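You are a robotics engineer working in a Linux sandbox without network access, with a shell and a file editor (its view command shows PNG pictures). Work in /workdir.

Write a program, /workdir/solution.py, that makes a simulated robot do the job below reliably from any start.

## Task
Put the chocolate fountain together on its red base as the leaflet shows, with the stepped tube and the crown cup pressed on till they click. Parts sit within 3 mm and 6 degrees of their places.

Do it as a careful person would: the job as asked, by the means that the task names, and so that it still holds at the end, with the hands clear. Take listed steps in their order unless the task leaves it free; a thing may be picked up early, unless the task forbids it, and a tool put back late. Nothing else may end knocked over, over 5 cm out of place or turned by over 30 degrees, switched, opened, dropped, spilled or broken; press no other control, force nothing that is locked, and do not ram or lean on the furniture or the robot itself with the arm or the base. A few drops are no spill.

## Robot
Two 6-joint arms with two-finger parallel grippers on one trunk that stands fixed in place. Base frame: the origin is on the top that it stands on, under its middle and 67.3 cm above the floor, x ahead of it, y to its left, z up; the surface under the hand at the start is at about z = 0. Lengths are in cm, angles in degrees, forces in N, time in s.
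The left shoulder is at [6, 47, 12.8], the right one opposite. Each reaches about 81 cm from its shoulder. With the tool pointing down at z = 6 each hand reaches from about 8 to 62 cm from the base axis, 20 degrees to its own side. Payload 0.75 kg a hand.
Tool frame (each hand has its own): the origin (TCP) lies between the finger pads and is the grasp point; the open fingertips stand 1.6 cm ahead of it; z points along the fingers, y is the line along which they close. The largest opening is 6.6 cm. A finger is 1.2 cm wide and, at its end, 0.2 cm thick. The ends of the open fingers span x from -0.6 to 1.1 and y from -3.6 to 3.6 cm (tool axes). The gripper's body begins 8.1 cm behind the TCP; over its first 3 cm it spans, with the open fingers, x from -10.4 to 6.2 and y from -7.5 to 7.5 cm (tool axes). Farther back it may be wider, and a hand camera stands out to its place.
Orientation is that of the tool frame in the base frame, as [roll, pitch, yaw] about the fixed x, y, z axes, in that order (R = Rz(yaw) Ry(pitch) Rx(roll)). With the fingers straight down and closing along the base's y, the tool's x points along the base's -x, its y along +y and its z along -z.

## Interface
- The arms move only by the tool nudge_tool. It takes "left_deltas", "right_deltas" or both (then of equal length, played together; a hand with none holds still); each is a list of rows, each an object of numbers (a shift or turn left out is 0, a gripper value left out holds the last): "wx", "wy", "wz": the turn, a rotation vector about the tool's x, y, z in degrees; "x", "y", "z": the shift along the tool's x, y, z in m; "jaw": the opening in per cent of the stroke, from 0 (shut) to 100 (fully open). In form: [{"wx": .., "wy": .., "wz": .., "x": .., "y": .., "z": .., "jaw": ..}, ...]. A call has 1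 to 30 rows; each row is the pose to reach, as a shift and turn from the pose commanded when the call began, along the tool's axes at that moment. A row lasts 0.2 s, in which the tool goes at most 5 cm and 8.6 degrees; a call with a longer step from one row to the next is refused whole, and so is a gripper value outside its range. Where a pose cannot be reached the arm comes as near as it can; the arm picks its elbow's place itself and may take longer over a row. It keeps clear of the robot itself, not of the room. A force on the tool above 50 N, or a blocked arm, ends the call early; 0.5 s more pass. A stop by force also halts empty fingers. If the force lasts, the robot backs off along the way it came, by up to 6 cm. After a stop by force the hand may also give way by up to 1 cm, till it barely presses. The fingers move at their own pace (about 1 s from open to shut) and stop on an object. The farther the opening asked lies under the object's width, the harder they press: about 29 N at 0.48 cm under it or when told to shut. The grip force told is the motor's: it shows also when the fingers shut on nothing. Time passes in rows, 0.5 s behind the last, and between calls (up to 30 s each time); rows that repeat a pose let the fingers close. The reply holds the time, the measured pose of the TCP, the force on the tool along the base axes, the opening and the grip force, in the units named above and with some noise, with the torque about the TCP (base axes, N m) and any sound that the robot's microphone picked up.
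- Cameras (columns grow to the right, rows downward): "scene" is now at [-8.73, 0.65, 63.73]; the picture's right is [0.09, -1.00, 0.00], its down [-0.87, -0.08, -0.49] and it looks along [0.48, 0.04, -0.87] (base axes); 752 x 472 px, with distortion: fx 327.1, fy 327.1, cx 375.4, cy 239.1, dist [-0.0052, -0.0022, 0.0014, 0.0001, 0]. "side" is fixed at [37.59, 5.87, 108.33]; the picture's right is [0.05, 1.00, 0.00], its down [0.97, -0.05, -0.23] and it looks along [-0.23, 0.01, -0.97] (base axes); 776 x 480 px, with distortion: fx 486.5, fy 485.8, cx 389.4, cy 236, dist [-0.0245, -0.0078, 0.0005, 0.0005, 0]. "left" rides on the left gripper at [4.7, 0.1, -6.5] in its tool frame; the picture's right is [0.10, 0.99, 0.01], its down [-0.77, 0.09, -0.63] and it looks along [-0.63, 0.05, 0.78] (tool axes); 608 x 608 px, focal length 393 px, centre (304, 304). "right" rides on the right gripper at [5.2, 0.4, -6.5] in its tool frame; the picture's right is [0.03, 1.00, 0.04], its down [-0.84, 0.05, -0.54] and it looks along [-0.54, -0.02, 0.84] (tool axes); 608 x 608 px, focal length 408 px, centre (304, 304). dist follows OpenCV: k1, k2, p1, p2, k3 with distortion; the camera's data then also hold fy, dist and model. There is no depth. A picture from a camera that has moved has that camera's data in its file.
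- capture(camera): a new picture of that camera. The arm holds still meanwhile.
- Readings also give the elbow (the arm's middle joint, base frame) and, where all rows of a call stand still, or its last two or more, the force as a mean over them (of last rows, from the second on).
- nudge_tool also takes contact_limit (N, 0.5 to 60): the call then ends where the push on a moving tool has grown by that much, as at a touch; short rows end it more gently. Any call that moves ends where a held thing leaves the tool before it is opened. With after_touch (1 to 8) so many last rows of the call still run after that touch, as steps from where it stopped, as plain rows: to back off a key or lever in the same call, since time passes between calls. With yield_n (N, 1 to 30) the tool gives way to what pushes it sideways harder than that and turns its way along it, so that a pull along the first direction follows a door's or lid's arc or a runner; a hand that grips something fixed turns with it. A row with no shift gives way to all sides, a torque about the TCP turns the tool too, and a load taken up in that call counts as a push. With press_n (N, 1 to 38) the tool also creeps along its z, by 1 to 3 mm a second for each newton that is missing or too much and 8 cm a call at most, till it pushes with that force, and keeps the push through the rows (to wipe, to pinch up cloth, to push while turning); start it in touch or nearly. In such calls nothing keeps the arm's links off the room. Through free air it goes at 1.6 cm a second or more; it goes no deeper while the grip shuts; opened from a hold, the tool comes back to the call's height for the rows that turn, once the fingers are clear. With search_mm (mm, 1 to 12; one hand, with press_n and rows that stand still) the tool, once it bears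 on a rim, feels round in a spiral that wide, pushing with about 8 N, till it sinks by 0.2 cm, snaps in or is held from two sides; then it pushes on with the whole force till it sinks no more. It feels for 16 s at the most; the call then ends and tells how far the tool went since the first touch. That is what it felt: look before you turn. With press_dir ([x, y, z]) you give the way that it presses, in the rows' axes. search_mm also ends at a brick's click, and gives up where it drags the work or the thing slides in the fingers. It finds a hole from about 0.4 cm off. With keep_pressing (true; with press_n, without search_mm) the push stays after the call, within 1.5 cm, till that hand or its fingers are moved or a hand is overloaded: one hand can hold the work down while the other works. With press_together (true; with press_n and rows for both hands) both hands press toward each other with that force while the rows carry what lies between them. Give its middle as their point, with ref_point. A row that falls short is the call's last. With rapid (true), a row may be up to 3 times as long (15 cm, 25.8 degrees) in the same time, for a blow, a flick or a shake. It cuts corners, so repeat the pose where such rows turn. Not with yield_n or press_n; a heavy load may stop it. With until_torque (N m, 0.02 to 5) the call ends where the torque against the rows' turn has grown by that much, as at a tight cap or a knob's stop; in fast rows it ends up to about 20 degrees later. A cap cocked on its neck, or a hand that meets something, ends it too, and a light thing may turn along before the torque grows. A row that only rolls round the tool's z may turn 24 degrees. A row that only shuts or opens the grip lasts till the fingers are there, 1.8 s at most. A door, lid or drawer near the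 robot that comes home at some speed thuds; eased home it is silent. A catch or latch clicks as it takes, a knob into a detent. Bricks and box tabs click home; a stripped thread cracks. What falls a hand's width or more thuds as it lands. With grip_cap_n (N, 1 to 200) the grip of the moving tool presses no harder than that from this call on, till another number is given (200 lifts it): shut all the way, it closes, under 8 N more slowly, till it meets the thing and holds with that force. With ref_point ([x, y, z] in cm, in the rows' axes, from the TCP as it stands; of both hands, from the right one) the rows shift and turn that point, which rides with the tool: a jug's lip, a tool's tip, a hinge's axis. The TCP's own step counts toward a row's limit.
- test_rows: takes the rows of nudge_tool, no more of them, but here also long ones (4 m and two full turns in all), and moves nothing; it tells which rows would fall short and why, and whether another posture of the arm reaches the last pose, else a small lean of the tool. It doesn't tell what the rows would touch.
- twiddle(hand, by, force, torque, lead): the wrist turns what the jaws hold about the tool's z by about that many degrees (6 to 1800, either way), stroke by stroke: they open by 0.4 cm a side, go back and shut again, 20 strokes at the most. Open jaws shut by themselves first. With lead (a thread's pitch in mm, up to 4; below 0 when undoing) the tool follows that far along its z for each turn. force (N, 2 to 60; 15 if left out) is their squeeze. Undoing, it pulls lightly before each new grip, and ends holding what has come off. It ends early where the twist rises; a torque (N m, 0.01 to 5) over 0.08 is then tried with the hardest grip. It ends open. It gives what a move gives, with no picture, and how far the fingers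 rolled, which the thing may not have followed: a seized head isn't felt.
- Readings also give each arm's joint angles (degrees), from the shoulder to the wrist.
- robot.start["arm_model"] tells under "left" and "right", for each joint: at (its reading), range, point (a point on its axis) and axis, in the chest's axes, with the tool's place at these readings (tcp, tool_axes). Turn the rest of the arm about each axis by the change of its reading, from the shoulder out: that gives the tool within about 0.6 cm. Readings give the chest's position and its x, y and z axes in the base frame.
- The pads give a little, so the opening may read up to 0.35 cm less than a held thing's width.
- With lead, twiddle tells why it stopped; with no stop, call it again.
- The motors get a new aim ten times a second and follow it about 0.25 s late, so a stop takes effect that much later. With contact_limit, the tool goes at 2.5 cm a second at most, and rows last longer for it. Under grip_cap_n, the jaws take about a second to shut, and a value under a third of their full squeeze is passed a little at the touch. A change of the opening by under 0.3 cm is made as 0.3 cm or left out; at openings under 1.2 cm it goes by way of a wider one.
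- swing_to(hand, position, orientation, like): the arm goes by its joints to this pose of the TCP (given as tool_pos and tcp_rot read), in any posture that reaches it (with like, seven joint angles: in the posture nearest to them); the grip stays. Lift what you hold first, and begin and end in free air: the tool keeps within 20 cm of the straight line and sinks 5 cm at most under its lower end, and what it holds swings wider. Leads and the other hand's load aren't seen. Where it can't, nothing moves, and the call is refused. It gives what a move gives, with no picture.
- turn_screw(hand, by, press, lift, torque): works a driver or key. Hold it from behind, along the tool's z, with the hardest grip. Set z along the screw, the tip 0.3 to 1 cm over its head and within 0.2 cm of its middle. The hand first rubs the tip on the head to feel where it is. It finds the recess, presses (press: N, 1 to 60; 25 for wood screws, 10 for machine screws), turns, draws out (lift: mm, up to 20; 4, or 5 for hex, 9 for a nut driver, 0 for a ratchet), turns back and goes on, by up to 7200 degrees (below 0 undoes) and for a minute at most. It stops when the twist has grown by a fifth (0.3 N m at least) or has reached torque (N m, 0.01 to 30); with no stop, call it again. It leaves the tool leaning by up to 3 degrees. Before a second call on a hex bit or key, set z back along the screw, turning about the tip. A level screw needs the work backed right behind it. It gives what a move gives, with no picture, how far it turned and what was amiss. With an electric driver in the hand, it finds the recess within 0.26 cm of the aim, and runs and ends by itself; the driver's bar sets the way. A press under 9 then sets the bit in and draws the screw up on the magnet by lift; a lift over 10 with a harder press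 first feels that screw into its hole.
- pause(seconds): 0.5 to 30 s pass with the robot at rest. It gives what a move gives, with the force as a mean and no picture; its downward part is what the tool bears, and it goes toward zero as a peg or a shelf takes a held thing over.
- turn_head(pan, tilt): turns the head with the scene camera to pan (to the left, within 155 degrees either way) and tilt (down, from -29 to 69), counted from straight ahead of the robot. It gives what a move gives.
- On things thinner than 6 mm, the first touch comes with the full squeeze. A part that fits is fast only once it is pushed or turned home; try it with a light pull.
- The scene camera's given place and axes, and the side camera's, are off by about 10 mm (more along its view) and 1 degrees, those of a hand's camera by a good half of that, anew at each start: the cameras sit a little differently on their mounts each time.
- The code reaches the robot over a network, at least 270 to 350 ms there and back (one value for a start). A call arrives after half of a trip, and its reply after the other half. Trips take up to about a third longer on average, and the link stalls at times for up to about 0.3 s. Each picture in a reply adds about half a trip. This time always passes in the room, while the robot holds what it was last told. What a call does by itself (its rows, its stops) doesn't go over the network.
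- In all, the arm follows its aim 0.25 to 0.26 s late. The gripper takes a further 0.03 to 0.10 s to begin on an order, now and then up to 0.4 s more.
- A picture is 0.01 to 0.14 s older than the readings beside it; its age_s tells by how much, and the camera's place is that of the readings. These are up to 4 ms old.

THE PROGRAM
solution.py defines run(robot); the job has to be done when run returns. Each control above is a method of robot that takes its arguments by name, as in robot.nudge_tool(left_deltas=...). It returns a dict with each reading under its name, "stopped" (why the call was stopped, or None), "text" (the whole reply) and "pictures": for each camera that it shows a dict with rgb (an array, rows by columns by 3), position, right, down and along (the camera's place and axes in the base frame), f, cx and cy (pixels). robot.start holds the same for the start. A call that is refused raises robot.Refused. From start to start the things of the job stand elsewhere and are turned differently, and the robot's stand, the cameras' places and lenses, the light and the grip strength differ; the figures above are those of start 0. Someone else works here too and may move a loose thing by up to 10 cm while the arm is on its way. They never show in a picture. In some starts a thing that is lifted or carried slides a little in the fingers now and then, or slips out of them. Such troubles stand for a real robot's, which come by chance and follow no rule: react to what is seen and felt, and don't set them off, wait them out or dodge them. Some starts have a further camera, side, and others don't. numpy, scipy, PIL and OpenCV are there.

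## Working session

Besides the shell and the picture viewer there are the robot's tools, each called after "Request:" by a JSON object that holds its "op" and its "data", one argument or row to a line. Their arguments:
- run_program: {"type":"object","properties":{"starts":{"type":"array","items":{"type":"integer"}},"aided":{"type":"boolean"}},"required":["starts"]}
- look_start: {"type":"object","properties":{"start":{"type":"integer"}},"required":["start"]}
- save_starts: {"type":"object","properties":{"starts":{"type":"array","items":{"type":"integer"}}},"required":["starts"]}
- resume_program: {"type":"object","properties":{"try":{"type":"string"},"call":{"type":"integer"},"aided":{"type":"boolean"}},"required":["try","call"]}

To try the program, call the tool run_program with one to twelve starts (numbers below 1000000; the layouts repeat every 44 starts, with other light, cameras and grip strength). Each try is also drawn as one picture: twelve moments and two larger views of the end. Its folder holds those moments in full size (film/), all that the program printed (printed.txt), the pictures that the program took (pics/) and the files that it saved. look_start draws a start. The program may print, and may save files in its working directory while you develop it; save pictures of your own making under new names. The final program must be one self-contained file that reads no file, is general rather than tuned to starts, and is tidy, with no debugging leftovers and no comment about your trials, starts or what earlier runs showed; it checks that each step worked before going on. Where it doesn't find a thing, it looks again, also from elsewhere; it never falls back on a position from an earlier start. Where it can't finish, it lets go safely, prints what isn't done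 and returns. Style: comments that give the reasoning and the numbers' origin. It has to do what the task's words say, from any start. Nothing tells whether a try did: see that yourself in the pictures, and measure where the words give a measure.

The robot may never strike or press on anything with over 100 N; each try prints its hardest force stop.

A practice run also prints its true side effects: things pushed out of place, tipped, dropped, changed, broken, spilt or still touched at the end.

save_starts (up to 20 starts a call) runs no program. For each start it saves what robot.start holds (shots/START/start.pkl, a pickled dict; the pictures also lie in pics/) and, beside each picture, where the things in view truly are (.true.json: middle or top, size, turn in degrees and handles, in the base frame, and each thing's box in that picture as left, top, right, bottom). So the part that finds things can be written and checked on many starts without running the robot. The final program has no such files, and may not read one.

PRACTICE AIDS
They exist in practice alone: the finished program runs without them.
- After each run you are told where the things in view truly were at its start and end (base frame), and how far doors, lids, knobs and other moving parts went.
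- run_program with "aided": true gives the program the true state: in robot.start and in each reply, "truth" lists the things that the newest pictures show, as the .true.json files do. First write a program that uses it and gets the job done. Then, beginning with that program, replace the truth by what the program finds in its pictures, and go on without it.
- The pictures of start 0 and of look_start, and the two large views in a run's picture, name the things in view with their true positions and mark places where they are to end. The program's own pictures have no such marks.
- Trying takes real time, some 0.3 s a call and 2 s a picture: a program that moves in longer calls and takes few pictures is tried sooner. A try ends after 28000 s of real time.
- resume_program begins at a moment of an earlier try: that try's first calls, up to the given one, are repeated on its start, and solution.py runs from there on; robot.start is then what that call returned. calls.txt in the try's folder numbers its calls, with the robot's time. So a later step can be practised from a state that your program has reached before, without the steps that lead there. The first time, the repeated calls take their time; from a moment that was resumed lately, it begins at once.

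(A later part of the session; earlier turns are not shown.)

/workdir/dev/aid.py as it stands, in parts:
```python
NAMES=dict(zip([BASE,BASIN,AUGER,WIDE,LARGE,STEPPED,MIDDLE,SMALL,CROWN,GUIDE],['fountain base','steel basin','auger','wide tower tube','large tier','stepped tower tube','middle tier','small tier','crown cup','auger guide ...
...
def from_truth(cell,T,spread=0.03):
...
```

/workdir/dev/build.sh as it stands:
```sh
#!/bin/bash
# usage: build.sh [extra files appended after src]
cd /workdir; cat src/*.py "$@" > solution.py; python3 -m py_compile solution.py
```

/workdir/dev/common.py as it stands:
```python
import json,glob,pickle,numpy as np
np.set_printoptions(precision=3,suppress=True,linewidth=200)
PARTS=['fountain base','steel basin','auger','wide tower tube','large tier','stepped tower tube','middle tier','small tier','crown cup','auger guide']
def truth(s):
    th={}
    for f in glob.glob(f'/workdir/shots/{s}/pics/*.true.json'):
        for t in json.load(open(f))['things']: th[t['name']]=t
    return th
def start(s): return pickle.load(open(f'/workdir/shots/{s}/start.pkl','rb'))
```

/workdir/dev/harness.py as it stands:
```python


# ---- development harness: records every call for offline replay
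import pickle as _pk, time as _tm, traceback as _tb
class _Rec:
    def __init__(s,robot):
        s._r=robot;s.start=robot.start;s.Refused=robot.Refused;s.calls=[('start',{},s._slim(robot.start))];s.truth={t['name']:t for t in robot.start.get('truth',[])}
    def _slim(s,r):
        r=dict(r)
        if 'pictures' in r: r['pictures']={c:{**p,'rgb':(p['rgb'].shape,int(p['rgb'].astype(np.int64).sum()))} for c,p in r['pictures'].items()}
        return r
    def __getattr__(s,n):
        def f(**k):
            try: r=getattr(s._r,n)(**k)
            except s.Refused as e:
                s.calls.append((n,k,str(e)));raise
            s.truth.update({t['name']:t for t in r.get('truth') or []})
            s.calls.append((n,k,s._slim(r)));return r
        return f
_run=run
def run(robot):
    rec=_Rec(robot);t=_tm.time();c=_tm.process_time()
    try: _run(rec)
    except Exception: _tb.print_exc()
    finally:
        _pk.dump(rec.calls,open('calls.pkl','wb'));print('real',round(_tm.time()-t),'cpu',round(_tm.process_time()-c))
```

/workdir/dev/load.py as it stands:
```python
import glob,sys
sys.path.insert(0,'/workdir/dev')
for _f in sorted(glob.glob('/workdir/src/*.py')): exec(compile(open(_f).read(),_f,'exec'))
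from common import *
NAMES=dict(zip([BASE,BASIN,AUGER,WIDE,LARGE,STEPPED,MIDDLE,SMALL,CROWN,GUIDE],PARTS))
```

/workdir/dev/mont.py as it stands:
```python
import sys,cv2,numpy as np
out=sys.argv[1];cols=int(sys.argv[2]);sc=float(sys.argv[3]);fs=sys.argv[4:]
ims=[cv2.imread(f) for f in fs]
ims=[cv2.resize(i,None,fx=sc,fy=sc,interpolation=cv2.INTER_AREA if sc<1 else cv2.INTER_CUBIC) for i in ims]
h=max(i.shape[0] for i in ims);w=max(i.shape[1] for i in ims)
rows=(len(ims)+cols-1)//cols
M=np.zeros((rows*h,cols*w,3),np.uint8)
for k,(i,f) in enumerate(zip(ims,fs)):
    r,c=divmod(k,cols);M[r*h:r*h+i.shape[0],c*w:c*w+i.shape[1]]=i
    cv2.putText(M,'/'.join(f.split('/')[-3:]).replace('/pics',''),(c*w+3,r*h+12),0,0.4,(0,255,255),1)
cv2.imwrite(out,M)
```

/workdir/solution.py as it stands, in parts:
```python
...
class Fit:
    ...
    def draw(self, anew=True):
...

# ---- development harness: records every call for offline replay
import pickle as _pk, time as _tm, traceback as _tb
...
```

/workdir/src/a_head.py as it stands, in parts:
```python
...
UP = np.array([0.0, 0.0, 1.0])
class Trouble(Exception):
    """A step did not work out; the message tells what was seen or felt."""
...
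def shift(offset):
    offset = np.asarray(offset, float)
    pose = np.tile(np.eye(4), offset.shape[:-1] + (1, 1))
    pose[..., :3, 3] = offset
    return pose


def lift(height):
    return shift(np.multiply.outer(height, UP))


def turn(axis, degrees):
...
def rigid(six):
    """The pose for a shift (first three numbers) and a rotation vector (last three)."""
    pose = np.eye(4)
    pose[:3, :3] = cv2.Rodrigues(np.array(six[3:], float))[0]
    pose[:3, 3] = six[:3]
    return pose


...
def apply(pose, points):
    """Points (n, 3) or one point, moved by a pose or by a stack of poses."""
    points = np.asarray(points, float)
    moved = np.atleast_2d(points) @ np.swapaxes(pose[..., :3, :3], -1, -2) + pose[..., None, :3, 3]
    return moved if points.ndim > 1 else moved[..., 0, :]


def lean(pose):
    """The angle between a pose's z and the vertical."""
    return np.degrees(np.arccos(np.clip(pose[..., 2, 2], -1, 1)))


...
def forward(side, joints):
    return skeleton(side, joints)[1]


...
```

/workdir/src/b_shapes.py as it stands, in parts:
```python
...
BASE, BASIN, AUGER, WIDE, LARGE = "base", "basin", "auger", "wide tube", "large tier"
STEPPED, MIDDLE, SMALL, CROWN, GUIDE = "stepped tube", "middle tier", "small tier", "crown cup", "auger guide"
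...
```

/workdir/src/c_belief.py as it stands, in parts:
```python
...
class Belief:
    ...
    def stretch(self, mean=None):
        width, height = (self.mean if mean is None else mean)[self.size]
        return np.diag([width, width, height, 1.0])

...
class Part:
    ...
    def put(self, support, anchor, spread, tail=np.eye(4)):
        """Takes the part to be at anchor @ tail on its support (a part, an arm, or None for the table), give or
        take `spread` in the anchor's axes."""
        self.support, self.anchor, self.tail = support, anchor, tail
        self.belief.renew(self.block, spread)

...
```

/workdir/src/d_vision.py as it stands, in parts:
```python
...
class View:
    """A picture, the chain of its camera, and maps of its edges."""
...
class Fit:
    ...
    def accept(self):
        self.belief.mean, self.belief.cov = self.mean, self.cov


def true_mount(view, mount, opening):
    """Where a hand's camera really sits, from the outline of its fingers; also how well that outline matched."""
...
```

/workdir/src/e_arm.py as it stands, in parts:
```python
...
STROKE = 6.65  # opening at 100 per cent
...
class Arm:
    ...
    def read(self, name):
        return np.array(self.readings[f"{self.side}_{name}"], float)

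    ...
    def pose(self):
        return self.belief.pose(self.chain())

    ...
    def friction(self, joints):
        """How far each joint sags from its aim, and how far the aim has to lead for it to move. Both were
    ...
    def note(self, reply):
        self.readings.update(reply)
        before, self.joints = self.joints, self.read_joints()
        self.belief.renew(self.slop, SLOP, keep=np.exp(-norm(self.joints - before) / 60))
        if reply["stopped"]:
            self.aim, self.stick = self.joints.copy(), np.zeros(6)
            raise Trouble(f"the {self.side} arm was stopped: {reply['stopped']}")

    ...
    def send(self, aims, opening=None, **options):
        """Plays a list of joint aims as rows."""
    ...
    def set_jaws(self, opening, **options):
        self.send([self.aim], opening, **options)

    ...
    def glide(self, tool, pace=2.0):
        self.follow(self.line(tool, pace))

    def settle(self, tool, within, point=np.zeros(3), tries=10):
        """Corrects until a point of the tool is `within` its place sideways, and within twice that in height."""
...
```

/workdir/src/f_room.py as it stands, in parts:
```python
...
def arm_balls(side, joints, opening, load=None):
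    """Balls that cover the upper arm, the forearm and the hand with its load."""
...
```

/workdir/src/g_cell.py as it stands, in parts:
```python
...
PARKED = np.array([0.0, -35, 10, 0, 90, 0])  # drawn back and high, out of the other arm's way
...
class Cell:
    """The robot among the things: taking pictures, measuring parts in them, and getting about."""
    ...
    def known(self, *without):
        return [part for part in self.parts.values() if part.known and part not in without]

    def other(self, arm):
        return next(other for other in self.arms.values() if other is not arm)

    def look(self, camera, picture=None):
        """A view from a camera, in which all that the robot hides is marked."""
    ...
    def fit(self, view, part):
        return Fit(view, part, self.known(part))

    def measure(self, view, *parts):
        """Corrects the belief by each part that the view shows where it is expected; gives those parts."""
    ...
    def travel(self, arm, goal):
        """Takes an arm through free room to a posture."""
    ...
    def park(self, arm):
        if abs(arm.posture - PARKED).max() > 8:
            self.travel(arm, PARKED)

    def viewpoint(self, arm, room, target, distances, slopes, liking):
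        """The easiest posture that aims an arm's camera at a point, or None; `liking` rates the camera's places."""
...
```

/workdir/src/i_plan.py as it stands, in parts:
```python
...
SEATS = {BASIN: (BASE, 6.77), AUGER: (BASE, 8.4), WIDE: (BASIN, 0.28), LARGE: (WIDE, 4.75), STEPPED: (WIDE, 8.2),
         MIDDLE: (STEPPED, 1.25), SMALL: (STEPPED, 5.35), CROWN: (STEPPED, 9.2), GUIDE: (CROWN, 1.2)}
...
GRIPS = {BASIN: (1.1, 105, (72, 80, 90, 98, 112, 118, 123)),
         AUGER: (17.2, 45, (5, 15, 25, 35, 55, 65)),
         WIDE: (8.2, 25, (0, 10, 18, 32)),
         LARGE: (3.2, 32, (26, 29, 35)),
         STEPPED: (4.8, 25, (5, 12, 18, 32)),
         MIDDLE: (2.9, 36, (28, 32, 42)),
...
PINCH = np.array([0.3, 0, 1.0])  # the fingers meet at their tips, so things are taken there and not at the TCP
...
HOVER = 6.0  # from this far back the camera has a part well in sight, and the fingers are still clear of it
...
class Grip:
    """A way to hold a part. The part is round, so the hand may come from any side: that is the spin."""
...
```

```bash
cd /workdir && cat > src/j_job.py <<'E'
# ------------------------------------------------------------------------------------------------ the job

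# Heights of a part's foot over its seat at which it has to find its way over or into something.
GATES = {BASIN: (1.65,), AUGER: (1.7,), WIDE: (17.2, 1.35), LARGE: (13.0, 2.3), STEPPED: (11.9, 1.05),
         MIDDLE: (7.0, 3.8), SMALL: (3.3,), CROWN: (1.05,), GUIDE: (1.6,)}


def aligned(pose, place):
    """The pose moved to `place` and tipped parallel to it, without spinning it."""
    axis = np.cross(pose[:3, Z], place[:3, Z])
    angle = np.arctan2(norm(axis), pose[:3, Z] @ place[:3, Z])
    return rigid(np.r_[place[:3, 3], axis * angle / (norm(axis) + 1e-12)]) @ shift(-pose[:3, 3]) @ pose


class Job(Cell):
    def calibrate(self):
        for side, arm in self.arms.items():
            mount, match = true_mount(View(self.readings["pictures"][side], None), arm.mount, arm.opening)
            print('mount', side, round(match, 2))
            arm.mount = mount

    def seat(self, part):
        name, height = SEATS[part.name]
        return self.parts[name].pose @ lift(height * self.belief.stretch()[Z, Z])

    def headroom(self, part):
        """How far over its seat a part has to be to clear the tower."""
        tower = [other for other in self.known(part) if other.name == BASE or isinstance(other.support, Part)]
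        return max(other.pose[Z, 3] + other.height for other in tower) + 2.5 - self.seat(part)[Z, 3]

    def plan(self, part):
        options = []
        for arm in self.arms.values():
            room = self.room(arm, part, other_at=PARKED)
            for slope in (GRIPS[part.name][1], *GRIPS[part.name][2]):
                grip = Grip(part, slope)
                start, end = grip.access(room, part.pose, 8), grip.access(room, self.seat(part), self.headroom(part))
                options.append((min(start.ease, end.ease) * grip.liking, arm, grip, start))
        return max(options, key=lambda option: option[0])

    def pick(self, arm, grip, access):
        part = grip.part
        arm.set_jaws(grip.opening)
        self.travel(arm, access.postures[0])
        for back in (2.5, 0):
            if not self.measure(self.look(arm.side), part):
                raise Trouble(f"the {part.name} is not where it was")
            tool = grip.tool(part.pose, access.spin) @ lift(-back)
            arm.glide(tool, 1.0)
            arm.settle(tool, 0.3 if back else 0.1, PINCH)
        self.measure(self.look(arm.side), part)
        arm.settle(grip.tool(part.pose, access.spin), 0.1, PINCH)
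        arm.set_jaws(0)
        print('gripped', arm.opening, round(grip.width, 2), arm.read('grasp_force'))
        part.put(arm, grip.in_hand, [0.2, 0.05, 0.2, 0.04, 0.08, 0.1 * (part.name == AUGER)],
                 lift(-grip.height) @ turn(Z, -access.spin))
        arm.held = part
        self.measure(self.look(arm.side), part)
        arm.glide(lift(8) @ arm.pose, 1.0)
        self.measure(self.look(arm.side), part)

    def watch(self, arm, target, postures):
        """Brings the other hand's camera to where it sees the target from the side."""
        helper = self.other(arm)
        room = self.room(helper)
        room.balls = np.vstack([room.balls, *(balls.reshape(-1, 4) + [0, 0, 0, 2] for balls in
                                              arm_balls(arm.side, postures, STROKE))])
        across = forward(arm.side, postures[1])[:3, Y]

        def liking(places):
            sight = (places - target)[:, :2]
            return (0.3 + abs(sight @ across[:2]) / norm(sight, axis=1)) * 20 / norm(places - target, axis=1)

        goal = self.viewpoint(helper, room, target, (20, 25, 32), (35, 45) if arm.held.name in (AUGER, WIDE) else (50, 60) if arm.held.name == BASIN else (15, 25), liking)
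        self.travel(helper, goal)

    def place(self, arm, grip):
        part, helper = grip.part, self.other(arm)
        below = self.parts[SEATS[part.name][0]]
        tower = [other for other in self.known(part) if other.name == BASE or isinstance(other.support, Part)]
        access = grip.access(self.room(arm, other_at=PARKED), self.seat(part), self.headroom(part))
        helper.set_jaws(STROKE)
        self.watch(arm, apply(self.seat(part), 3 * UP), access.postures)
        self.measure(self.look(helper.side), *tower)
        self.travel(arm, access.postures[3])
        plan = forward(arm.side, access.postures[1])

        def in_hand():
            return inv(arm.pose) @ part.pose

        def tool(height):
            return aligned(plan @ in_hand(), self.seat(part) @ lift(height)) @ inv(in_hand())

        def state():
            rel = inv(self.seat(part)) @ part.pose
            return f'{rel[:3, 3].round(2)} lean {lean(rel):.1f} F {arm.read("wrist_force")} lag {(arm.aim - arm.joints).round(1)} open {arm.opening}'

        def observe():
            self.measure(self.look(arm.side), part, *tower)
            self.measure(self.look(helper.side), part, *tower)

        observe()
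        arm.glide(tool(self.headroom(part) - 1), 1.0)
        gates = [gate * self.belief.stretch()[Z, Z] for gate in GATES[part.name]]
        for gate in gates:
            arm.glide(tool(gate + 0.6), 0.7)
            for _ in range(2):
                observe()
                print(' gate', state())
                arm.settle(tool(gate + 0.5), 0.05, in_hand()[:3, 3])
            print(' settled', state())
            for height in np.arange(gate + 0.2, -0.5 if gate == gates[-1] else gate - 1, -0.3):
                arm.glide(tool(height), 0.3)
                print('  down', round(height, 2), state())
                if (inv(self.seat(part)) @ part.pose)[Z, 3] > height + 0.35:
                    break
        observe()
        print(' seated', state())
        if part.name in (STEPPED, CROWN):
            down = (-forward(arm.side, arm.aim)[Z, :3]).tolist()
            down = (-arm.pose[Z, :3]).tolist()
            for force in (10, 20, 30):
                reply = self.robot.nudge_tool(**{f"{arm.side}_deltas": [{}] * 15}, press_n=force, press_dir=down)
                arm.note(reply)
                print(' pressed', force, state(), reply['text'][-400:] if force == 10 else '', {k: v for k, v in reply.items() if k not in self.robot.start})
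                if 'click' in reply['text']:
                    break
            arm.aim = arm.joints - arm.friction(arm.joints)[0]
            observe()
        else:
            arm.send([arm.joints - arm.friction(arm.joints)[0]])
        arm.set_jaws(grip.opening)
        arm.held = None
        rel = aligned(inv(below.pose) @ part.pose, inv(below.pose) @ self.seat(part))
        part.put(below, rel, [0.06, 0.06, 0.3, 0.015, 0.015, 0.3 * (part.name == AUGER)])
        arm.glide(arm.pose @ lift(-HOVER), 1.0)
        observe()
        print(' released', state())


E
cat > dev/run0.py <<'E'
np.set_printoptions(precision=2,suppress=True,linewidth=200)
_m=Cell.measure
def _measure(self,view,*parts):
    out=[];seen=[]
    for p in parts:
        f=self.fit(view,p)
        if f.good: f.accept();seen.append(p)
        if f.score is not None:
            t=self.robot.truth.get(NAMES[p.name]);e=''
            if t and p is parts[0]: e=f" err{apply(p.pose,UP*p.height/2)-t['centre']} tilt{t['tilt']}/{lean(p.pose):.1f}"+(f" hand{self.belief.mean[p.block]*[1,1,1,57,57,57]}" if isinstance(p.support,Arm) else '')
            out.append(f'{p.name[:5]} {f.score:.2f}'+e)
    print('   #',len(self.robot.calls)-1,self.robot.calls[-1][1].get('camera','')[:1],' '.join(out))
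    return seen
Cell.measure=_measure
def run(robot):
    j=Job(robot);j.calibrate()
    for a in j.arms.values(): a.glide(lift(12)@a.pose,3)
    from_truth(j,robot.truth,.05)
    for a in j.arms.values(): j.park(a)
    j.look('scene');robot.capture(camera='side');from_truth(j,robot.truth,.05)
    for n in list(SEATS)[:UPTO]:
        ease,arm,grip,acc=j.plan(j.parts[n]);print('==',n,arm.side,grip.slope,round(ease,2))
        j.park(j.other(arm));j.pick(arm,grip,acc);j.place(arm,grip)
UPTO=3
E
dev/build.sh dev/aid.py dev/run0.py dev/harness.py
```

```text
(no output)
```

Request:
{"op": "run_program", "data": {
  "starts": [35],
  "aided": true
}}

```text
start 35: the program ran to its end; ended at 2 s after 1 calls; force stops 0; side effects: none; picture: runs/008_start35/film.png
truly, at the start (base frame, cm): fountain base middle [16.5, -2.2, 4.1], turned 159.0 degrees; steel basin middle [46.0, 14.4, 1.7], turned -132.0 degrees; auger middle [46.3, -41.6, 9.1], turned -123.0 degrees; wide tower tube middle [5.1, -23.2, 3.7], turned 146.0 degrees; large tier middle [27.3, 20.3, 1.3], turned -113.0 degrees; middle tier middle [20.6, -40.4, 1.2], turned -113.0 degrees; small tier middle [43.1, -14.1, 1.0], turned 95.0 degrees; auger guide middle [33.5, -6.2, 1.5], turned -75.0 degrees; stepped tower tube middle [27.1, -26.9, 1.3], turned -38.0 degrees; crown cup middle [43.9, 32.7, 0.9], turned -24.0 degrees; jar of sprinkles middle [46.8, 47.7, 4.6], turned 88.0 degrees; leaflet middle [69.3, 20.6, 11.9], turned -99.0 degrees; drying peg middle [47.0, -40.5, 1.0], turned -48.0 degrees
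truly, at the end (base frame, cm): fountain base middle [16.5, -2.2, 4.1], turned 159.0 degrees; steel basin middle [46.0, 14.4, 1.7], turned -132.0 degrees; auger middle [46.3, -41.6, 9.1], turned -123.0 degrees; wide tower tube middle [5.1, -23.2, 3.7], turned 146.0 degrees; large tier middle [27.3, 20.3, 1.3], turned -113.0 degrees; middle tier middle [20.6, -40.4, 1.2], turned -113.0 degrees; small tier middle [43.1, -14.1, 1.0], turned 95.0 degrees; auger guide middle [33.5, -6.2, 1.5], turned -75.0 degrees; stepped tower tube middle [27.1, -26.9, 1.3], turned -38.0 degrees; crown cup middle [43.9, 32.7, 0.9], turned -24.0 degrees; jar of sprinkles middle [46.8, 47.7, 4.6], turned 88.0 degrees; drying peg middle [47.0, -40.5, 1.0], turned -48.0 degrees
mount left 0.79
mount right 0.8
Traceback (most recent call last):
  File "solution.py", line 1199, in run
    try: _run(rec)
         ~~~~^^^^^
  File "solution.py", line 1169, in run
    for a in j.arms.values(): a.glide(lift(12)@a.pose,3)
                              ~~~~~~~^^^^^^^^^^^^^^^^^^^
  File "solution.py", line 727, in glide
    self.follow(self.line(tool, pace))
                ~~~~~~~~~^^^^^^^^^^^^
  File "solution.py", line 723, in line
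    path.append(self.solve(start @ rigid(way * share), path[-1]))
                ~~~~~~~~~~^^^^^^^^^^^^^^^^^^^^^^^^^^^^^^^^^^^^^^
  File "solution.py", line 647, in solve
    raise Trouble(f"the {self.side} arm does not reach there")
<run_path>.Trouble: the right arm does not reach there
real 1 cpu 0
```

```bash
cd /workdir && sed -i '/a.glide(lift(12)/d' dev/run0.py && dev/build.sh dev/aid.py dev/run0.py dev/harness.py
```

```text
(no output)
```

Request:
{"op": "run_program", "data": {
  "starts": [35],
  "aided": true
}}

```text
start 35: the program ran to its end; ended at 64 s after 54 calls; force stops 0; side effects: none; picture: runs/009_start35/film.png
truly, at the start (base frame, cm): fountain base middle [16.5, -2.2, 4.1], turned 159.0 degrees; steel basin middle [46.0, 14.4, 1.7], turned -132.0 degrees; auger middle [46.3, -41.6, 9.1], turned -123.0 degrees; wide tower tube middle [5.1, -23.2, 3.7], turned 146.0 degrees; large tier middle [27.3, 20.3, 1.3], turned -113.0 degrees; middle tier middle [20.6, -40.4, 1.2], turned -113.0 degrees; small tier middle [43.1, -14.1, 1.0], turned 95.0 degrees; auger guide middle [33.5, -6.2, 1.5], turned -75.0 degrees; stepped tower tube middle [27.1, -26.9, 1.3], turned -38.0 degrees; crown cup middle [43.9, 32.7, 0.9], turned -24.0 degrees; jar of sprinkles middle [46.8, 47.7, 4.6], turned 88.0 degrees; leaflet middle [69.3, 20.6, 11.9], turned -99.0 degrees; drying peg middle [47.0, -40.5, 1.0], turned -48.0 degrees
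truly, at the end (base frame, cm): fountain base middle [16.5, -2.2, 4.1], turned 159.0 degrees; steel basin middle [16.5, -2.1, 7.6], turned -45.0 degrees; auger middle [46.3, -41.6, 9.1], turned -123.0 degrees; wide tower tube middle [5.1, -23.2, 3.7], turned 146.0 degrees; large tier middle [27.3, 20.3, 1.3], turned -113.0 degrees; middle tier middle [20.6, -40.4, 1.2], turned -113.0 degrees; small tier middle [43.1, -14.1, 1.0], turned 95.0 degrees; auger guide middle [33.5, -6.2, 1.5], turned -75.0 degrees; stepped tower tube middle [27.1, -26.9, 1.3], turned -38.0 degrees; crown cup middle [43.9, 32.7, 0.9], turned -24.0 degrees; drying peg middle [47.0, -40.5, 1.0], turned -48.0 degrees; pint of strawberry ice cream middle [61.8, -32.7, 4.2], turned 149.0 degrees; jar of sprinkles middle [46.8, 47.7, 4.6], turned 88.0 degrees; bottle of water middle [63.9, -10.4, 9.1], turned -85.0 degrees
 33.5
   # 19 l basin 0.60 err[-0.04 -0.11  0.06] tilt0/0.7 hand[ 0.01  0.01 -0.04  0.67  0.71  0.  ]
   # 21 l basin 0.56 err[-0.11 -0.08  0.06] tilt2/1.7 hand[ 0.01  0.01 -0.04  0.66  0.71  0.  ]
   # 26 r base 0.80 err[ 0. -0.  0.] tilt0/0.0
   # 29 l basin 0.26 err[-0.02 -0.36  0.17] tilt0/0.6 hand[ 0.01  0.01 -0.04  0.66  0.72  0.  ]
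   # 30 r basin 0.71 err[-0.01 -0.14  0.15] tilt1/0.4 hand[ 0.02  0.02 -0.04  0.77  0.73  0.  ] base 0.76
   # 33 l basin 0.33 err[0.21 0.02 0.23] tilt1/0.4 hand[ 0.02  0.02 -0.04  0.76  0.75  0.  ] base 0.39
   # 34 r basin 0.29 err[0.21 0.02 0.23] tilt1/0.4 hand[ 0.02  0.02 -0.04  0.76  0.75  0.  ] base 0.50
 gate [-0.15 -0.06  2.16] lean 0.2 F [-0.1 -1.   0.4] lag [-0.2 -0.5  0.1  0.  -0.4  0.3] open 2.75
   # 36 l basin 0.29 err[0.29 0.11 0.19] tilt0/0.2 hand[ 0.02  0.02 -0.04  0.76  0.77  0.  ] base 0.18
   # 37 r basin 0.31 err[0.29 0.11 0.19] tilt0/0.2 hand[ 0.02  0.02 -0.04  0.76  0.77  0.  ] base 0.50
 gate [-0.04  0.01  1.92] lean 0.1 F [ 1.  -0.9  0.1] lag [-0.2 -0.7  0.3 -0.4 -0.5  0.1] open 2.75
 settled [-0.04  0.01  1.92] lean 0.1 F [ 1.  -0.9  0.1] lag [-0.2 -0.7  0.3 -0.4 -0.5  0.1] open 2.75
  down 1.66 [0.07 0.07 1.52] lean 0.1 F [ 1.2 -1.6 -3.3] lag [-0.2 -2.2  0.2 -0.3 -0.4  0.1] open 2.75
  down 1.36 [0.08 0.06 1.51] lean 0.1 F [ 2.1 -4.9  1.2] lag [ 0.1 -2.2  0.4  0.2 -0.6  0.3] open 2.75
  down 1.06 [0.09 0.06 1.51] lean 0.3 F [-2.   1.4 10.2] lag [ 0.2 -0.3  0.5  0.3 -0.8  0.4] open 2.75
   # 41 l basin 0.28 err[0.26 0.02 0.18] tilt0/0.3 hand[ 0.02  0.02 -0.04  0.76  0.78  0.  ] base 0.49
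   # 42 r basin 0.30 err[ 0.18 -0.14  0.21] tilt1/0.1 hand[ 0.01  0.02 -0.04  0.84  0.71  0.  ]
 seated [0.11 0.24 1.53] lean 0.3 F [-2.   1.4 10.2] lag [ 0.2 -0.3  0.5  0.3 -0.8  0.4] open 2.75
   # 46 l basin 0.78 err[ 0.16 -0.12  0.07] tilt0/0.2 base 0.73
   # 47 r basin 0.76 err[ 0.02 -0.11  0.13] tilt0/0.4 base 0.61
 released [-0.01 -0.06  0.04] lean 0.3 F [-1.6  6.8 -2.4] lag [ 0.1 -0.3 -1.1 -0.1  0.4 -0.2] open 6.6
== auger right 45 0.95
   # 54 r auger 0.16 err[0.   0.   0.05] tilt0/0.0
Traceback (most recent call last):
  File "solution.py", line 1198, in run
    try: _run(rec)
         ~~~~^^^^^
  File "solution.py", line 1174, in run
    j.park(j.other(arm));j.pick(arm,grip,acc);j.place(arm,grip)
                         ~~~~~~^^^^^^^^^^^^^^
  File "solution.py", line 1044, in pick
    raise Trouble(f"the {part.name} is not where it was")
<run_path>.Trouble: the auger is not where it was
real 57 cpu 3
```

```bash
cd /workdir && head -12 runs/009_start35/printed.txt; P=runs/009_start35/pics; python3 dev/mont.py v/m.png 4 0.7 $P/021_left.png $P/029_left.png $P/030_right.png $P/036_left.png $P/037_right.png $P/046_left.png $P/047_right.png $P/054_right.png
```

```text
mount left 0.79
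mount right 0.8
== basin left 105 0.92
   # 8 l basin 0.80 err[-0.   -0.    0.03] tilt0/0.0
   # 10 l basin 0.63 err[ 0.   -0.    0.01] tilt0/0.1
   # 12 l basin 0.48 err[ 0.   -0.    0.02] tilt0/0.1
gripped 2.75 12.43 33.5
   # 19 l basin 0.60 err[-0.04 -0.11  0.06] tilt0/0.7 hand[ 0.01  0.01 -0.04  0.67  0.71  0.  ]
   # 21 l basin 0.56 err[-0.11 -0.08  0.06] tilt2/1.7 hand[ 0.01  0.01 -0.04  0.66  0.71  0.  ]
   # 26 r base 0.80 err[ 0. -0.  0.] tilt0/0.0
   # 29 l basin 0.26 err[-0.02 -0.36  0.17] tilt0/0.6 hand[ 0.01  0.01 -0.04  0.66  0.72  0.  ]
   # 30 r basin 0.71 err[-0.01 -0.14  0.15] tilt1/0.4 hand[ 0.02  0.02 -0.04  0.77  0.73  0.  ] base 0.76[ WARN:0@0.008] global loadsave.cpp:275 findDecoder imread_('runs/009_start35/pics/021_left.png'): can't open/read file: check file path/integrity
[ WARN:0@0.008] global loadsave.cpp:275 findDecoder imread_('runs/009_start35/pics/029_left.png'): can't open/read file: check file path/integrity
[ WARN:0@0.020] global loadsave.cpp:275 findDecoder imread_('runs/009_start35/pics/036_left.png'): can't open/read file: check file path/integrity
[ WARN:0@0.020] global loadsave.cpp:275 findDecoder imread_('runs/009_start35/pics/037_right.png'): can't open/read file: check file path/integrity
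[ WARN:0@0.020] global loadsave.cpp:275 findDecoder imread_('runs/009_start35/pics/046_left.png'): can't open/read file: check file path/integrity
[ WARN:0@0.020] global loadsave.cpp:275 findDecoder imread_('runs/009_start35/pics/047_right.png'): can't open/read file: check file path/integrity
[ WARN:0@0.020] global loadsave.cpp:275 findDecoder imread_('runs/009_start35/pics/054_right.png'): can't open/read file: check file path/integrity
Traceback (most recent call last):
  File "/workdir/dev/mont.py", line 4, in <module>
    ims=[cv2.resize(i,None,fx=sc,fy=sc,interpolation=cv2.INTER_AREA if sc<1 else cv2.INTER_CUBIC) for i in ims]
         ~~~~~~~~~~^^^^^^^^^^^^^^^^^^^^^^^^^^^^^^^^^^^^^^^^^^^^^^^^^^^^^^^^^^^^^^^^^^^^^^^^^^^^^^
cv2.error: OpenCV(4.12.0) /io/opencv/modules/imgproc/src/resize.cpp:4208: error: (-215:Assertion failed) !ssize.empty() in function 'resize'
```

View /workdir/v/m.png

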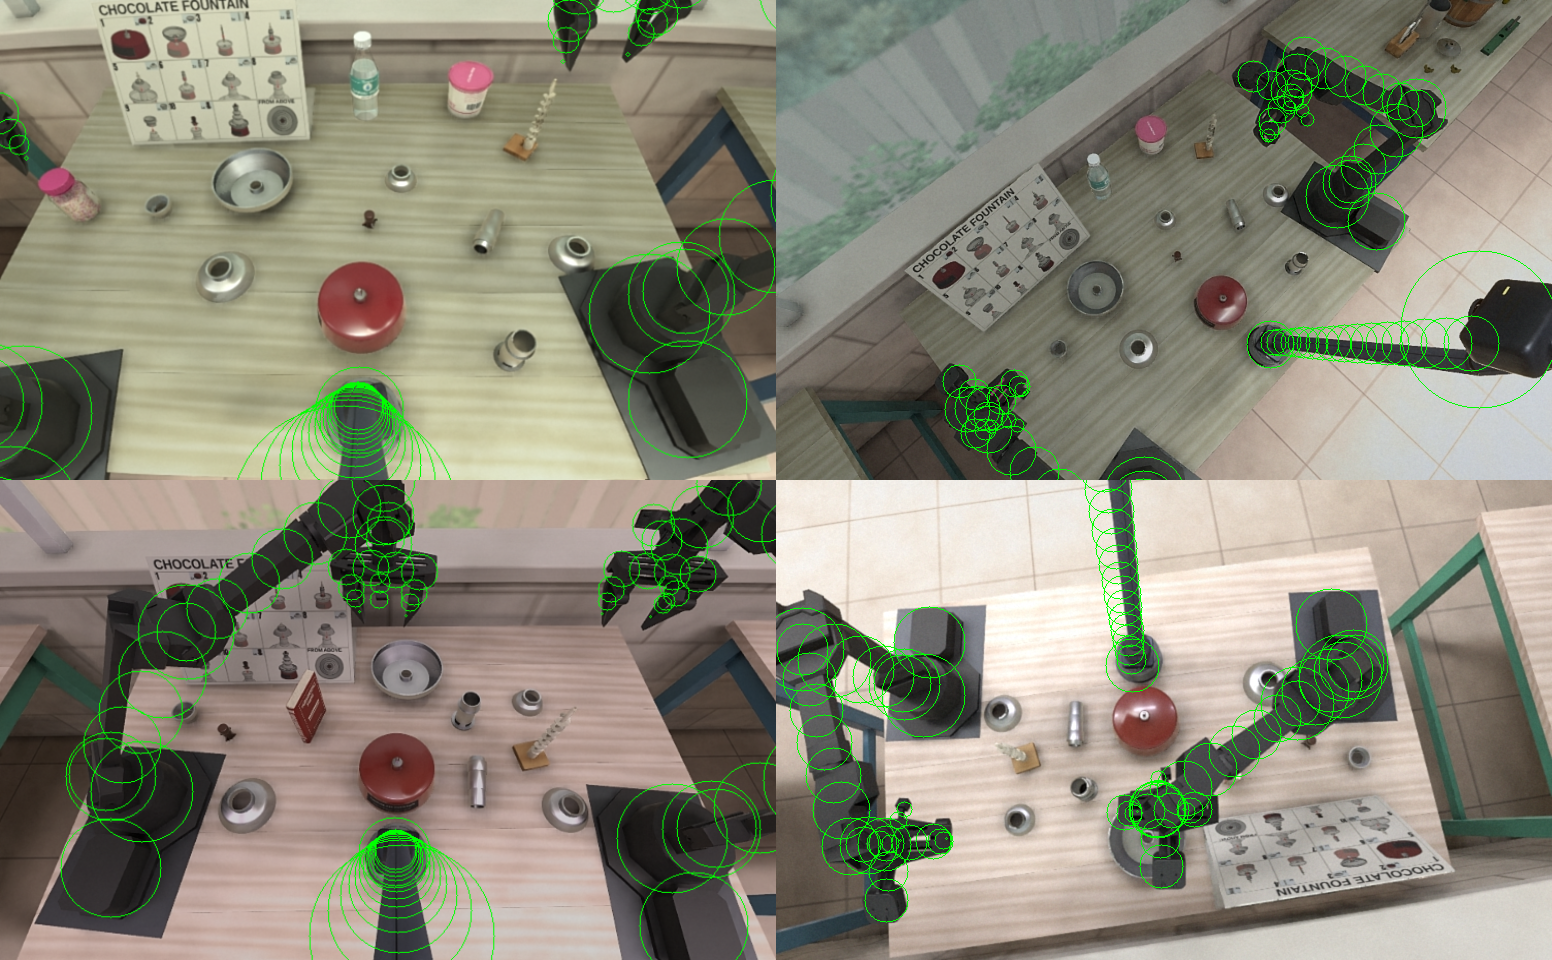

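```bash
cd /workdir && cat > dev/replay.py <<'E'
"""replay.py RUN [calls to draw...] [-c use current solution.py] [-p print] [-r raw] [-sX scale]: replays a recorded run, draws fits to v/m.png"""
import sys,glob,pickle,os,io,contextlib,cv2,numpy as np
def rundir(r): return glob.glob(f'/workdir/runs/{int(r):03d}_*')[0]
class Done(BaseException): pass
class Fake:
    class Refused(Exception): pass
    def __init__(s,d,upto=10**9):
        s.rec=pickle.load(open(d+'/calls.pkl','rb'));s.upto=upto
        c='/tmp/sums_'+os.path.basename(d)
        if not os.path.exists(c): pickle.dump({int(cv2.imread(f).astype(np.int64).sum()):f for f in glob.glob(d+'/pics/*.png')},open(c,'wb'))
        s.files=pickle.load(open(c,'rb'));s.start=s.fat(s.rec[0][2]);s.calls=s.rec[:1]
        s.truth={t['name']:t for t in s.start.get('truth') or []}
    def fat(s,r):
        r=dict(r)
        if 'pictures' in r: r['pictures']={c:{**p,'rgb':cv2.imread(s.files[p['rgb'][1]])[...,::-1].copy()} for c,p in r['pictures'].items()}
        return r
    def __getattr__(s,n):
        def f(**k):
            i=len(s.calls)
            if i>=len(s.rec) or i>s.upto: raise Done
            m,kk,r=s.rec[i]
            if m!=n or kk.get('camera')!=k.get('camera'): print('DIVERGED at',i,m,n,file=sys.stderr);raise Done
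            s.calls.append(s.rec[i])
            if isinstance(r,str): raise s.Refused(r)
            s.truth.update({t['name']:t for t in r.get('truth') or []})
            return s.fat(r)
        return f
def load(path):
    G={'__name__':'sol'};exec(compile(open(path).read().split('# ---- development harness')[0],path,'exec'),G);return G
def sheet(ims,scale,out='/workdir/v/m.png',cols=None):
    ims=[cv2.resize(i,None,fx=scale,fy=scale,interpolation=cv2.INTER_AREA) for i in ims]
    h=max(i.shape[0] for i in ims);w=max(i.shape[1] for i in ims);cols=cols or min(len(ims),max(1,1850//w))
    M=np.zeros((-(-len(ims)//cols)*h,cols*w,3),np.uint8)
    for k,i in enumerate(ims): r,c=divmod(k,cols);M[r*h:r*h+i.shape[0],c*w:c*w+i.shape[1]]=i
    cv2.imwrite(out,M)
if __name__=='__main__':
    a=sys.argv[1:];d=rundir(a[0]);want=[int(x) for x in a[1:] if x.isdigit()]
    sc=float(next((x[2:] for x in a if x.startswith('-s')),1 if len(want)<=3 else .75))
    G=load('/workdir/solution.py' if '-c' in a else d+'/solution.py');R=Fake(d,max(want) if want else 10**9)
    ims={i:next(iter(R.fat(R.rec[i][2])['pictures'].values()))['rgb'][...,::-1].copy() for i in want};lab={i:str(i) for i in want}
    init=G['Fit'].__init__
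    def hook(f,*x,**k):
        init(f,*x,**k);i=len(R.calls)-1
        if i in ims and f.score is not None:
            for u in f.pixels: cv2.circle(ims[i],tuple((u*16).round().astype(int).tolist()),12,(0,255,0) if f.good else (0,0,255),-1,cv2.LINE_AA,4)
            lab[i]+=f' {f.part.name[:4]} {f.score:.2f}'
    G['Fit'].__init__=hook
    if '-r' not in a:
        with contextlib.redirect_stdout(sys.stdout if '-p' in a else io.StringIO()):
            try: G['run'](R)
            except Done: pass
    for i in want: cv2.putText(ims[i],lab[i],(4,20),0,.6,(0,0,0),4);cv2.putText(ims[i],lab[i],(4,20),0,.6,(0,255,255),2)
    if want: sheet([ims[i] for i in want],sc)
E
python3 dev/replay.py 9 21 29 30 36 37 46 47 54
```

```text
Traceback (most recent call last):
  File "/workdir/dev/replay.py", line 50, in <module>
    try: G['run'](R)
         ~~~~~~~~^^^
  File "/workdir/runs/009_start35/solution.py", line 1174, in run
    j.park(j.other(arm));j.pick(arm,grip,acc);j.place(arm,grip)
                         ~~~~~~^^^^^^^^^^^^^^
  File "/workdir/runs/009_start35/solution.py", line 1044, in pick
    raise Trouble(f"the {part.name} is not where it was")
sol.Trouble: the auger is not where it was
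```

View /workdir/v/m.png

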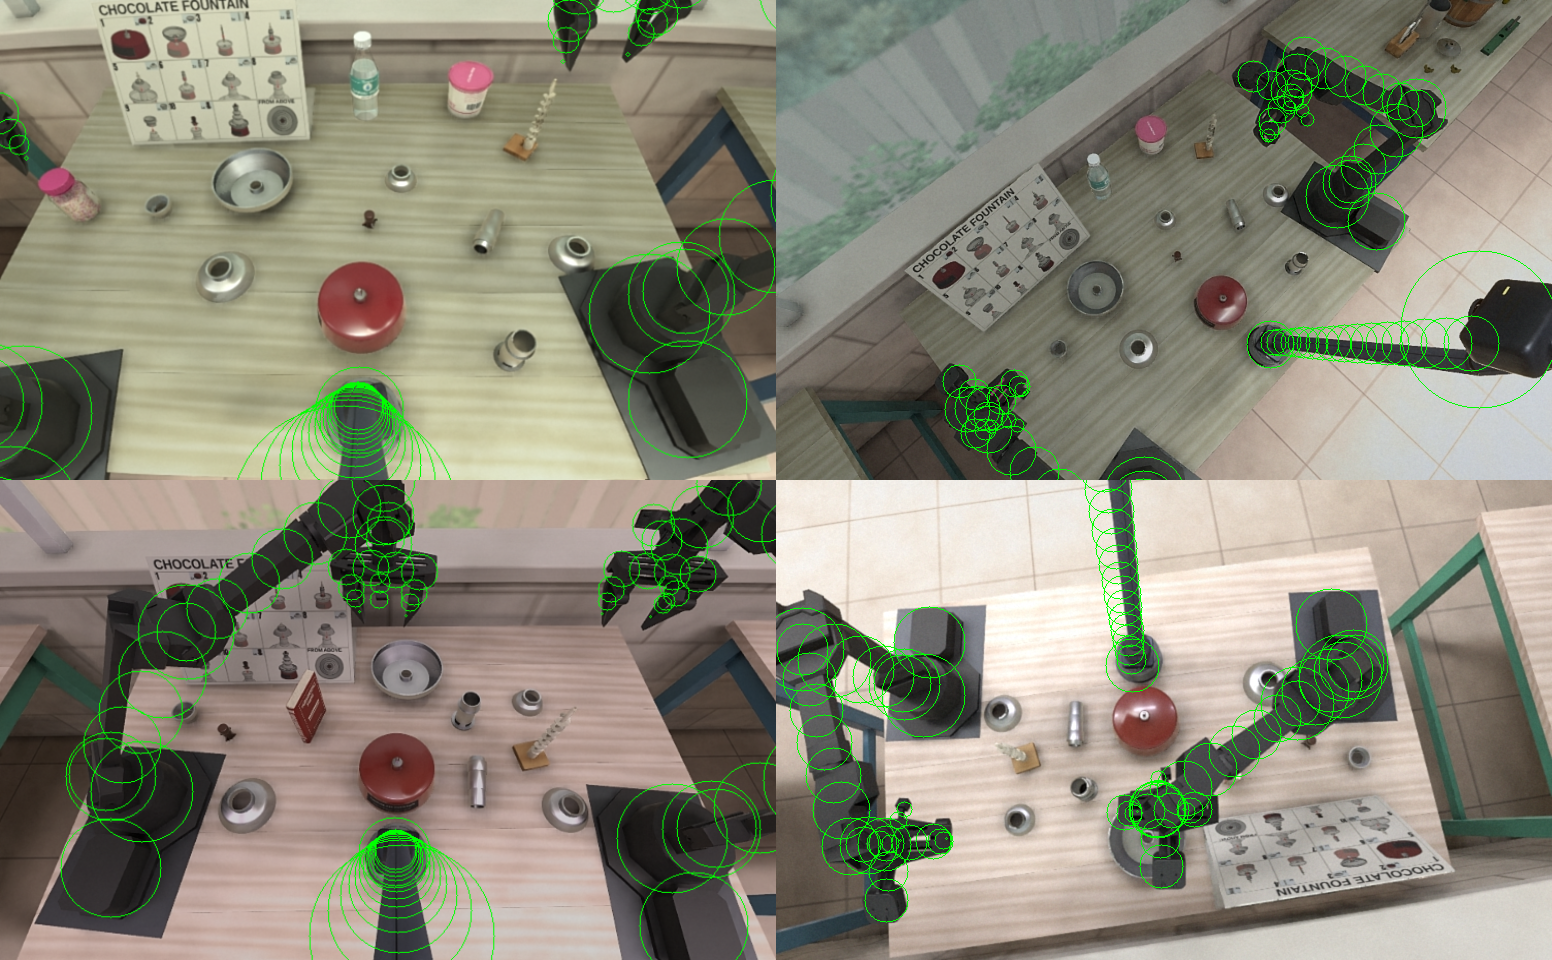

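```bash
cd /workdir && sed -i 's/            except Done: pass/            except Done: pass\n            except Exception as e: print(repr(e),file=sys.stderr)/' dev/replay.py && sed -i "s/^if __name__=='__main__':/if __name__=='__main__':\n    os.system('rm -f \/workdir\/v\/m.png')/" dev/replay.py && python3 dev/replay.py 9 21 29 30 36 37 46 47 54; ls -la v/m.png
```

```text
-rw-r--r-- 1 agent agent 2276843 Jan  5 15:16 v/m.pngTrouble('the auger is not where it was')
```

View /workdir/v/m.png

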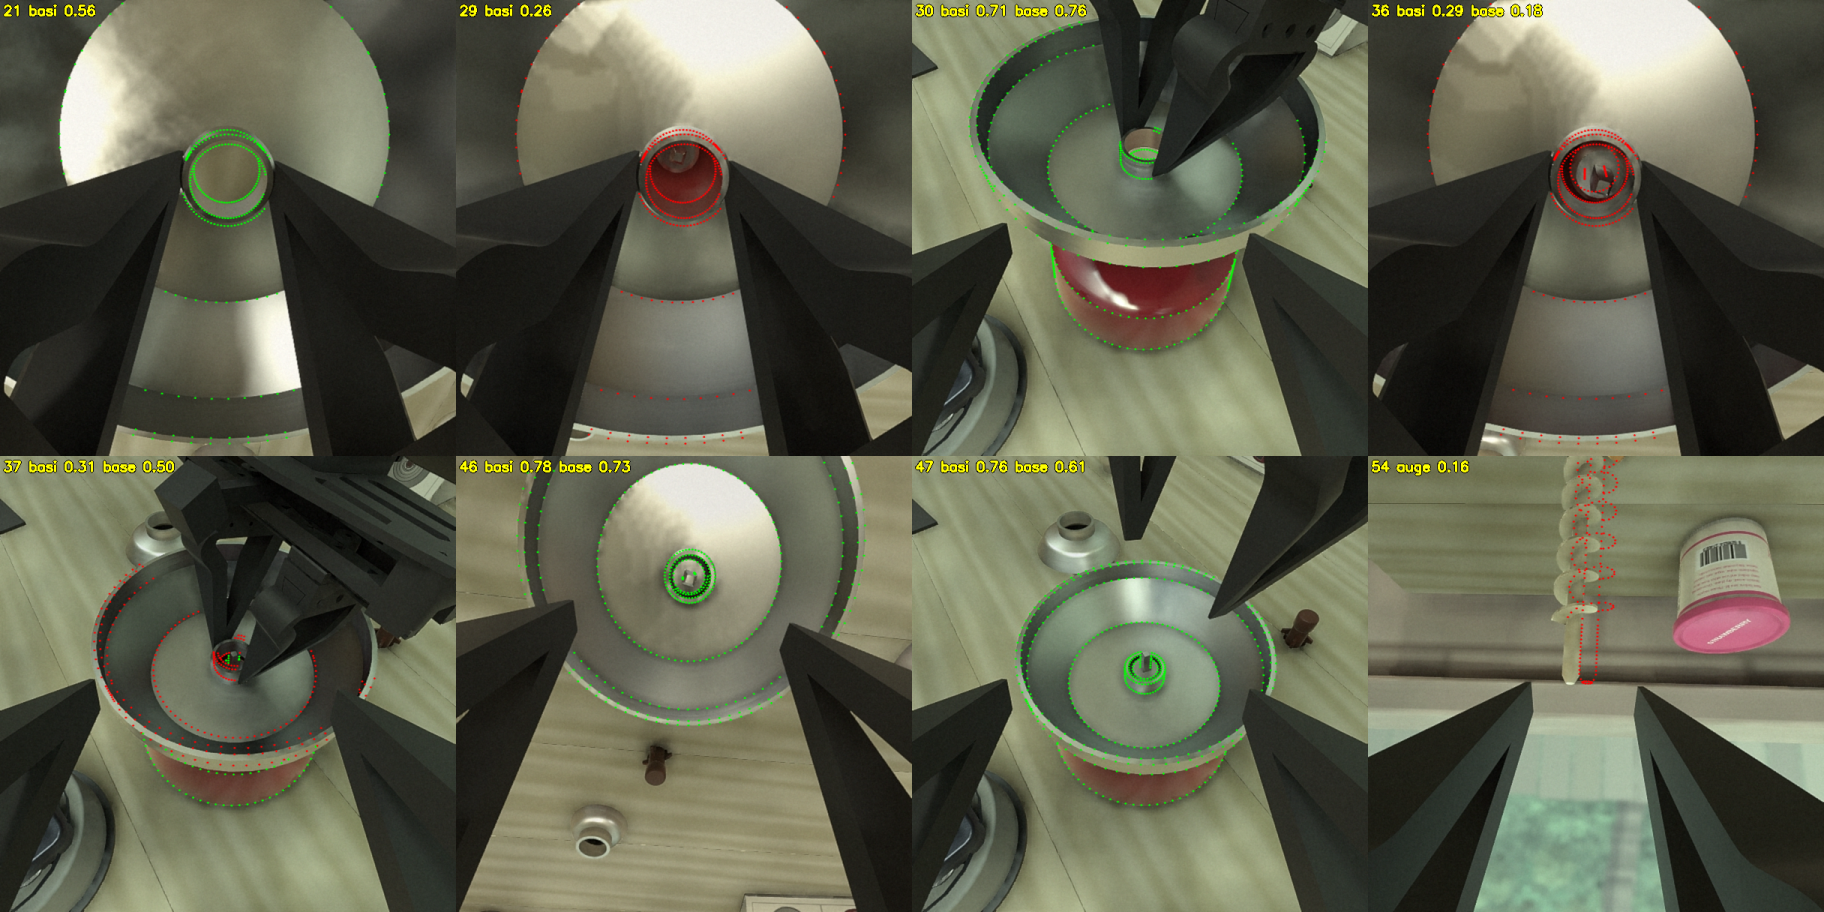

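```bash
cd /workdir && cat > dev/t2.py <<'E'
from load import *
from replay import *
exec(open('dev/aid.py').read())
log,pics,T=pickle.load(open('runs/006_start35/log.pkl','rb'));print([(i,p[0]) for i,p in enumerate(pics)])
log5,pics5,T=pickle.load(open('runs/005_start35/log.pkl','rb'));print([(i,p[0]) for i,p in enumerate(pics5)])
R=Fake(rundir(9));im=R.fat(R.rec[54][2])['pictures']['right']['rgb'][...,::-1]
ims=[cv2.resize(im[:330,220:360][::-1,::-1],None,fx=2.7,fy=2.7,interpolation=cv2.INTER_CUBIC)]
for p in pics+pics5:
    if p[0]=='auger': ims.append(cv2.resize(p[2]['rgb'][::-1,::-1,::-1][:,170:420],None,fx=1.5,fy=1.5,interpolation=cv2.INTER_CUBIC))
sheet(ims[:4],1)
E
python3 dev/t2.py
```

```text
[(0, 'jaw'), (1, 'jaw'), (2, 'jaw'), (3, 'jaw'), (4, 'jaw'), (5, 'jaw'), (6, 'jaw'), (7, 'jaw'), (8, 'jaw'), (9, 'body'), (10, 'body'), (11, 'body')]Traceback (most recent call last):
  File "/workdir/dev/t2.py", line 5, in <module>
    log5,pics5,T=pickle.load(open('runs/005_start35/log.pkl','rb'));print([(i,p[0]) for i,p in enumerate(pics5)])
    ^^^^^^^^^^^^
ValueError: too many values to unpack (expected 3)
```

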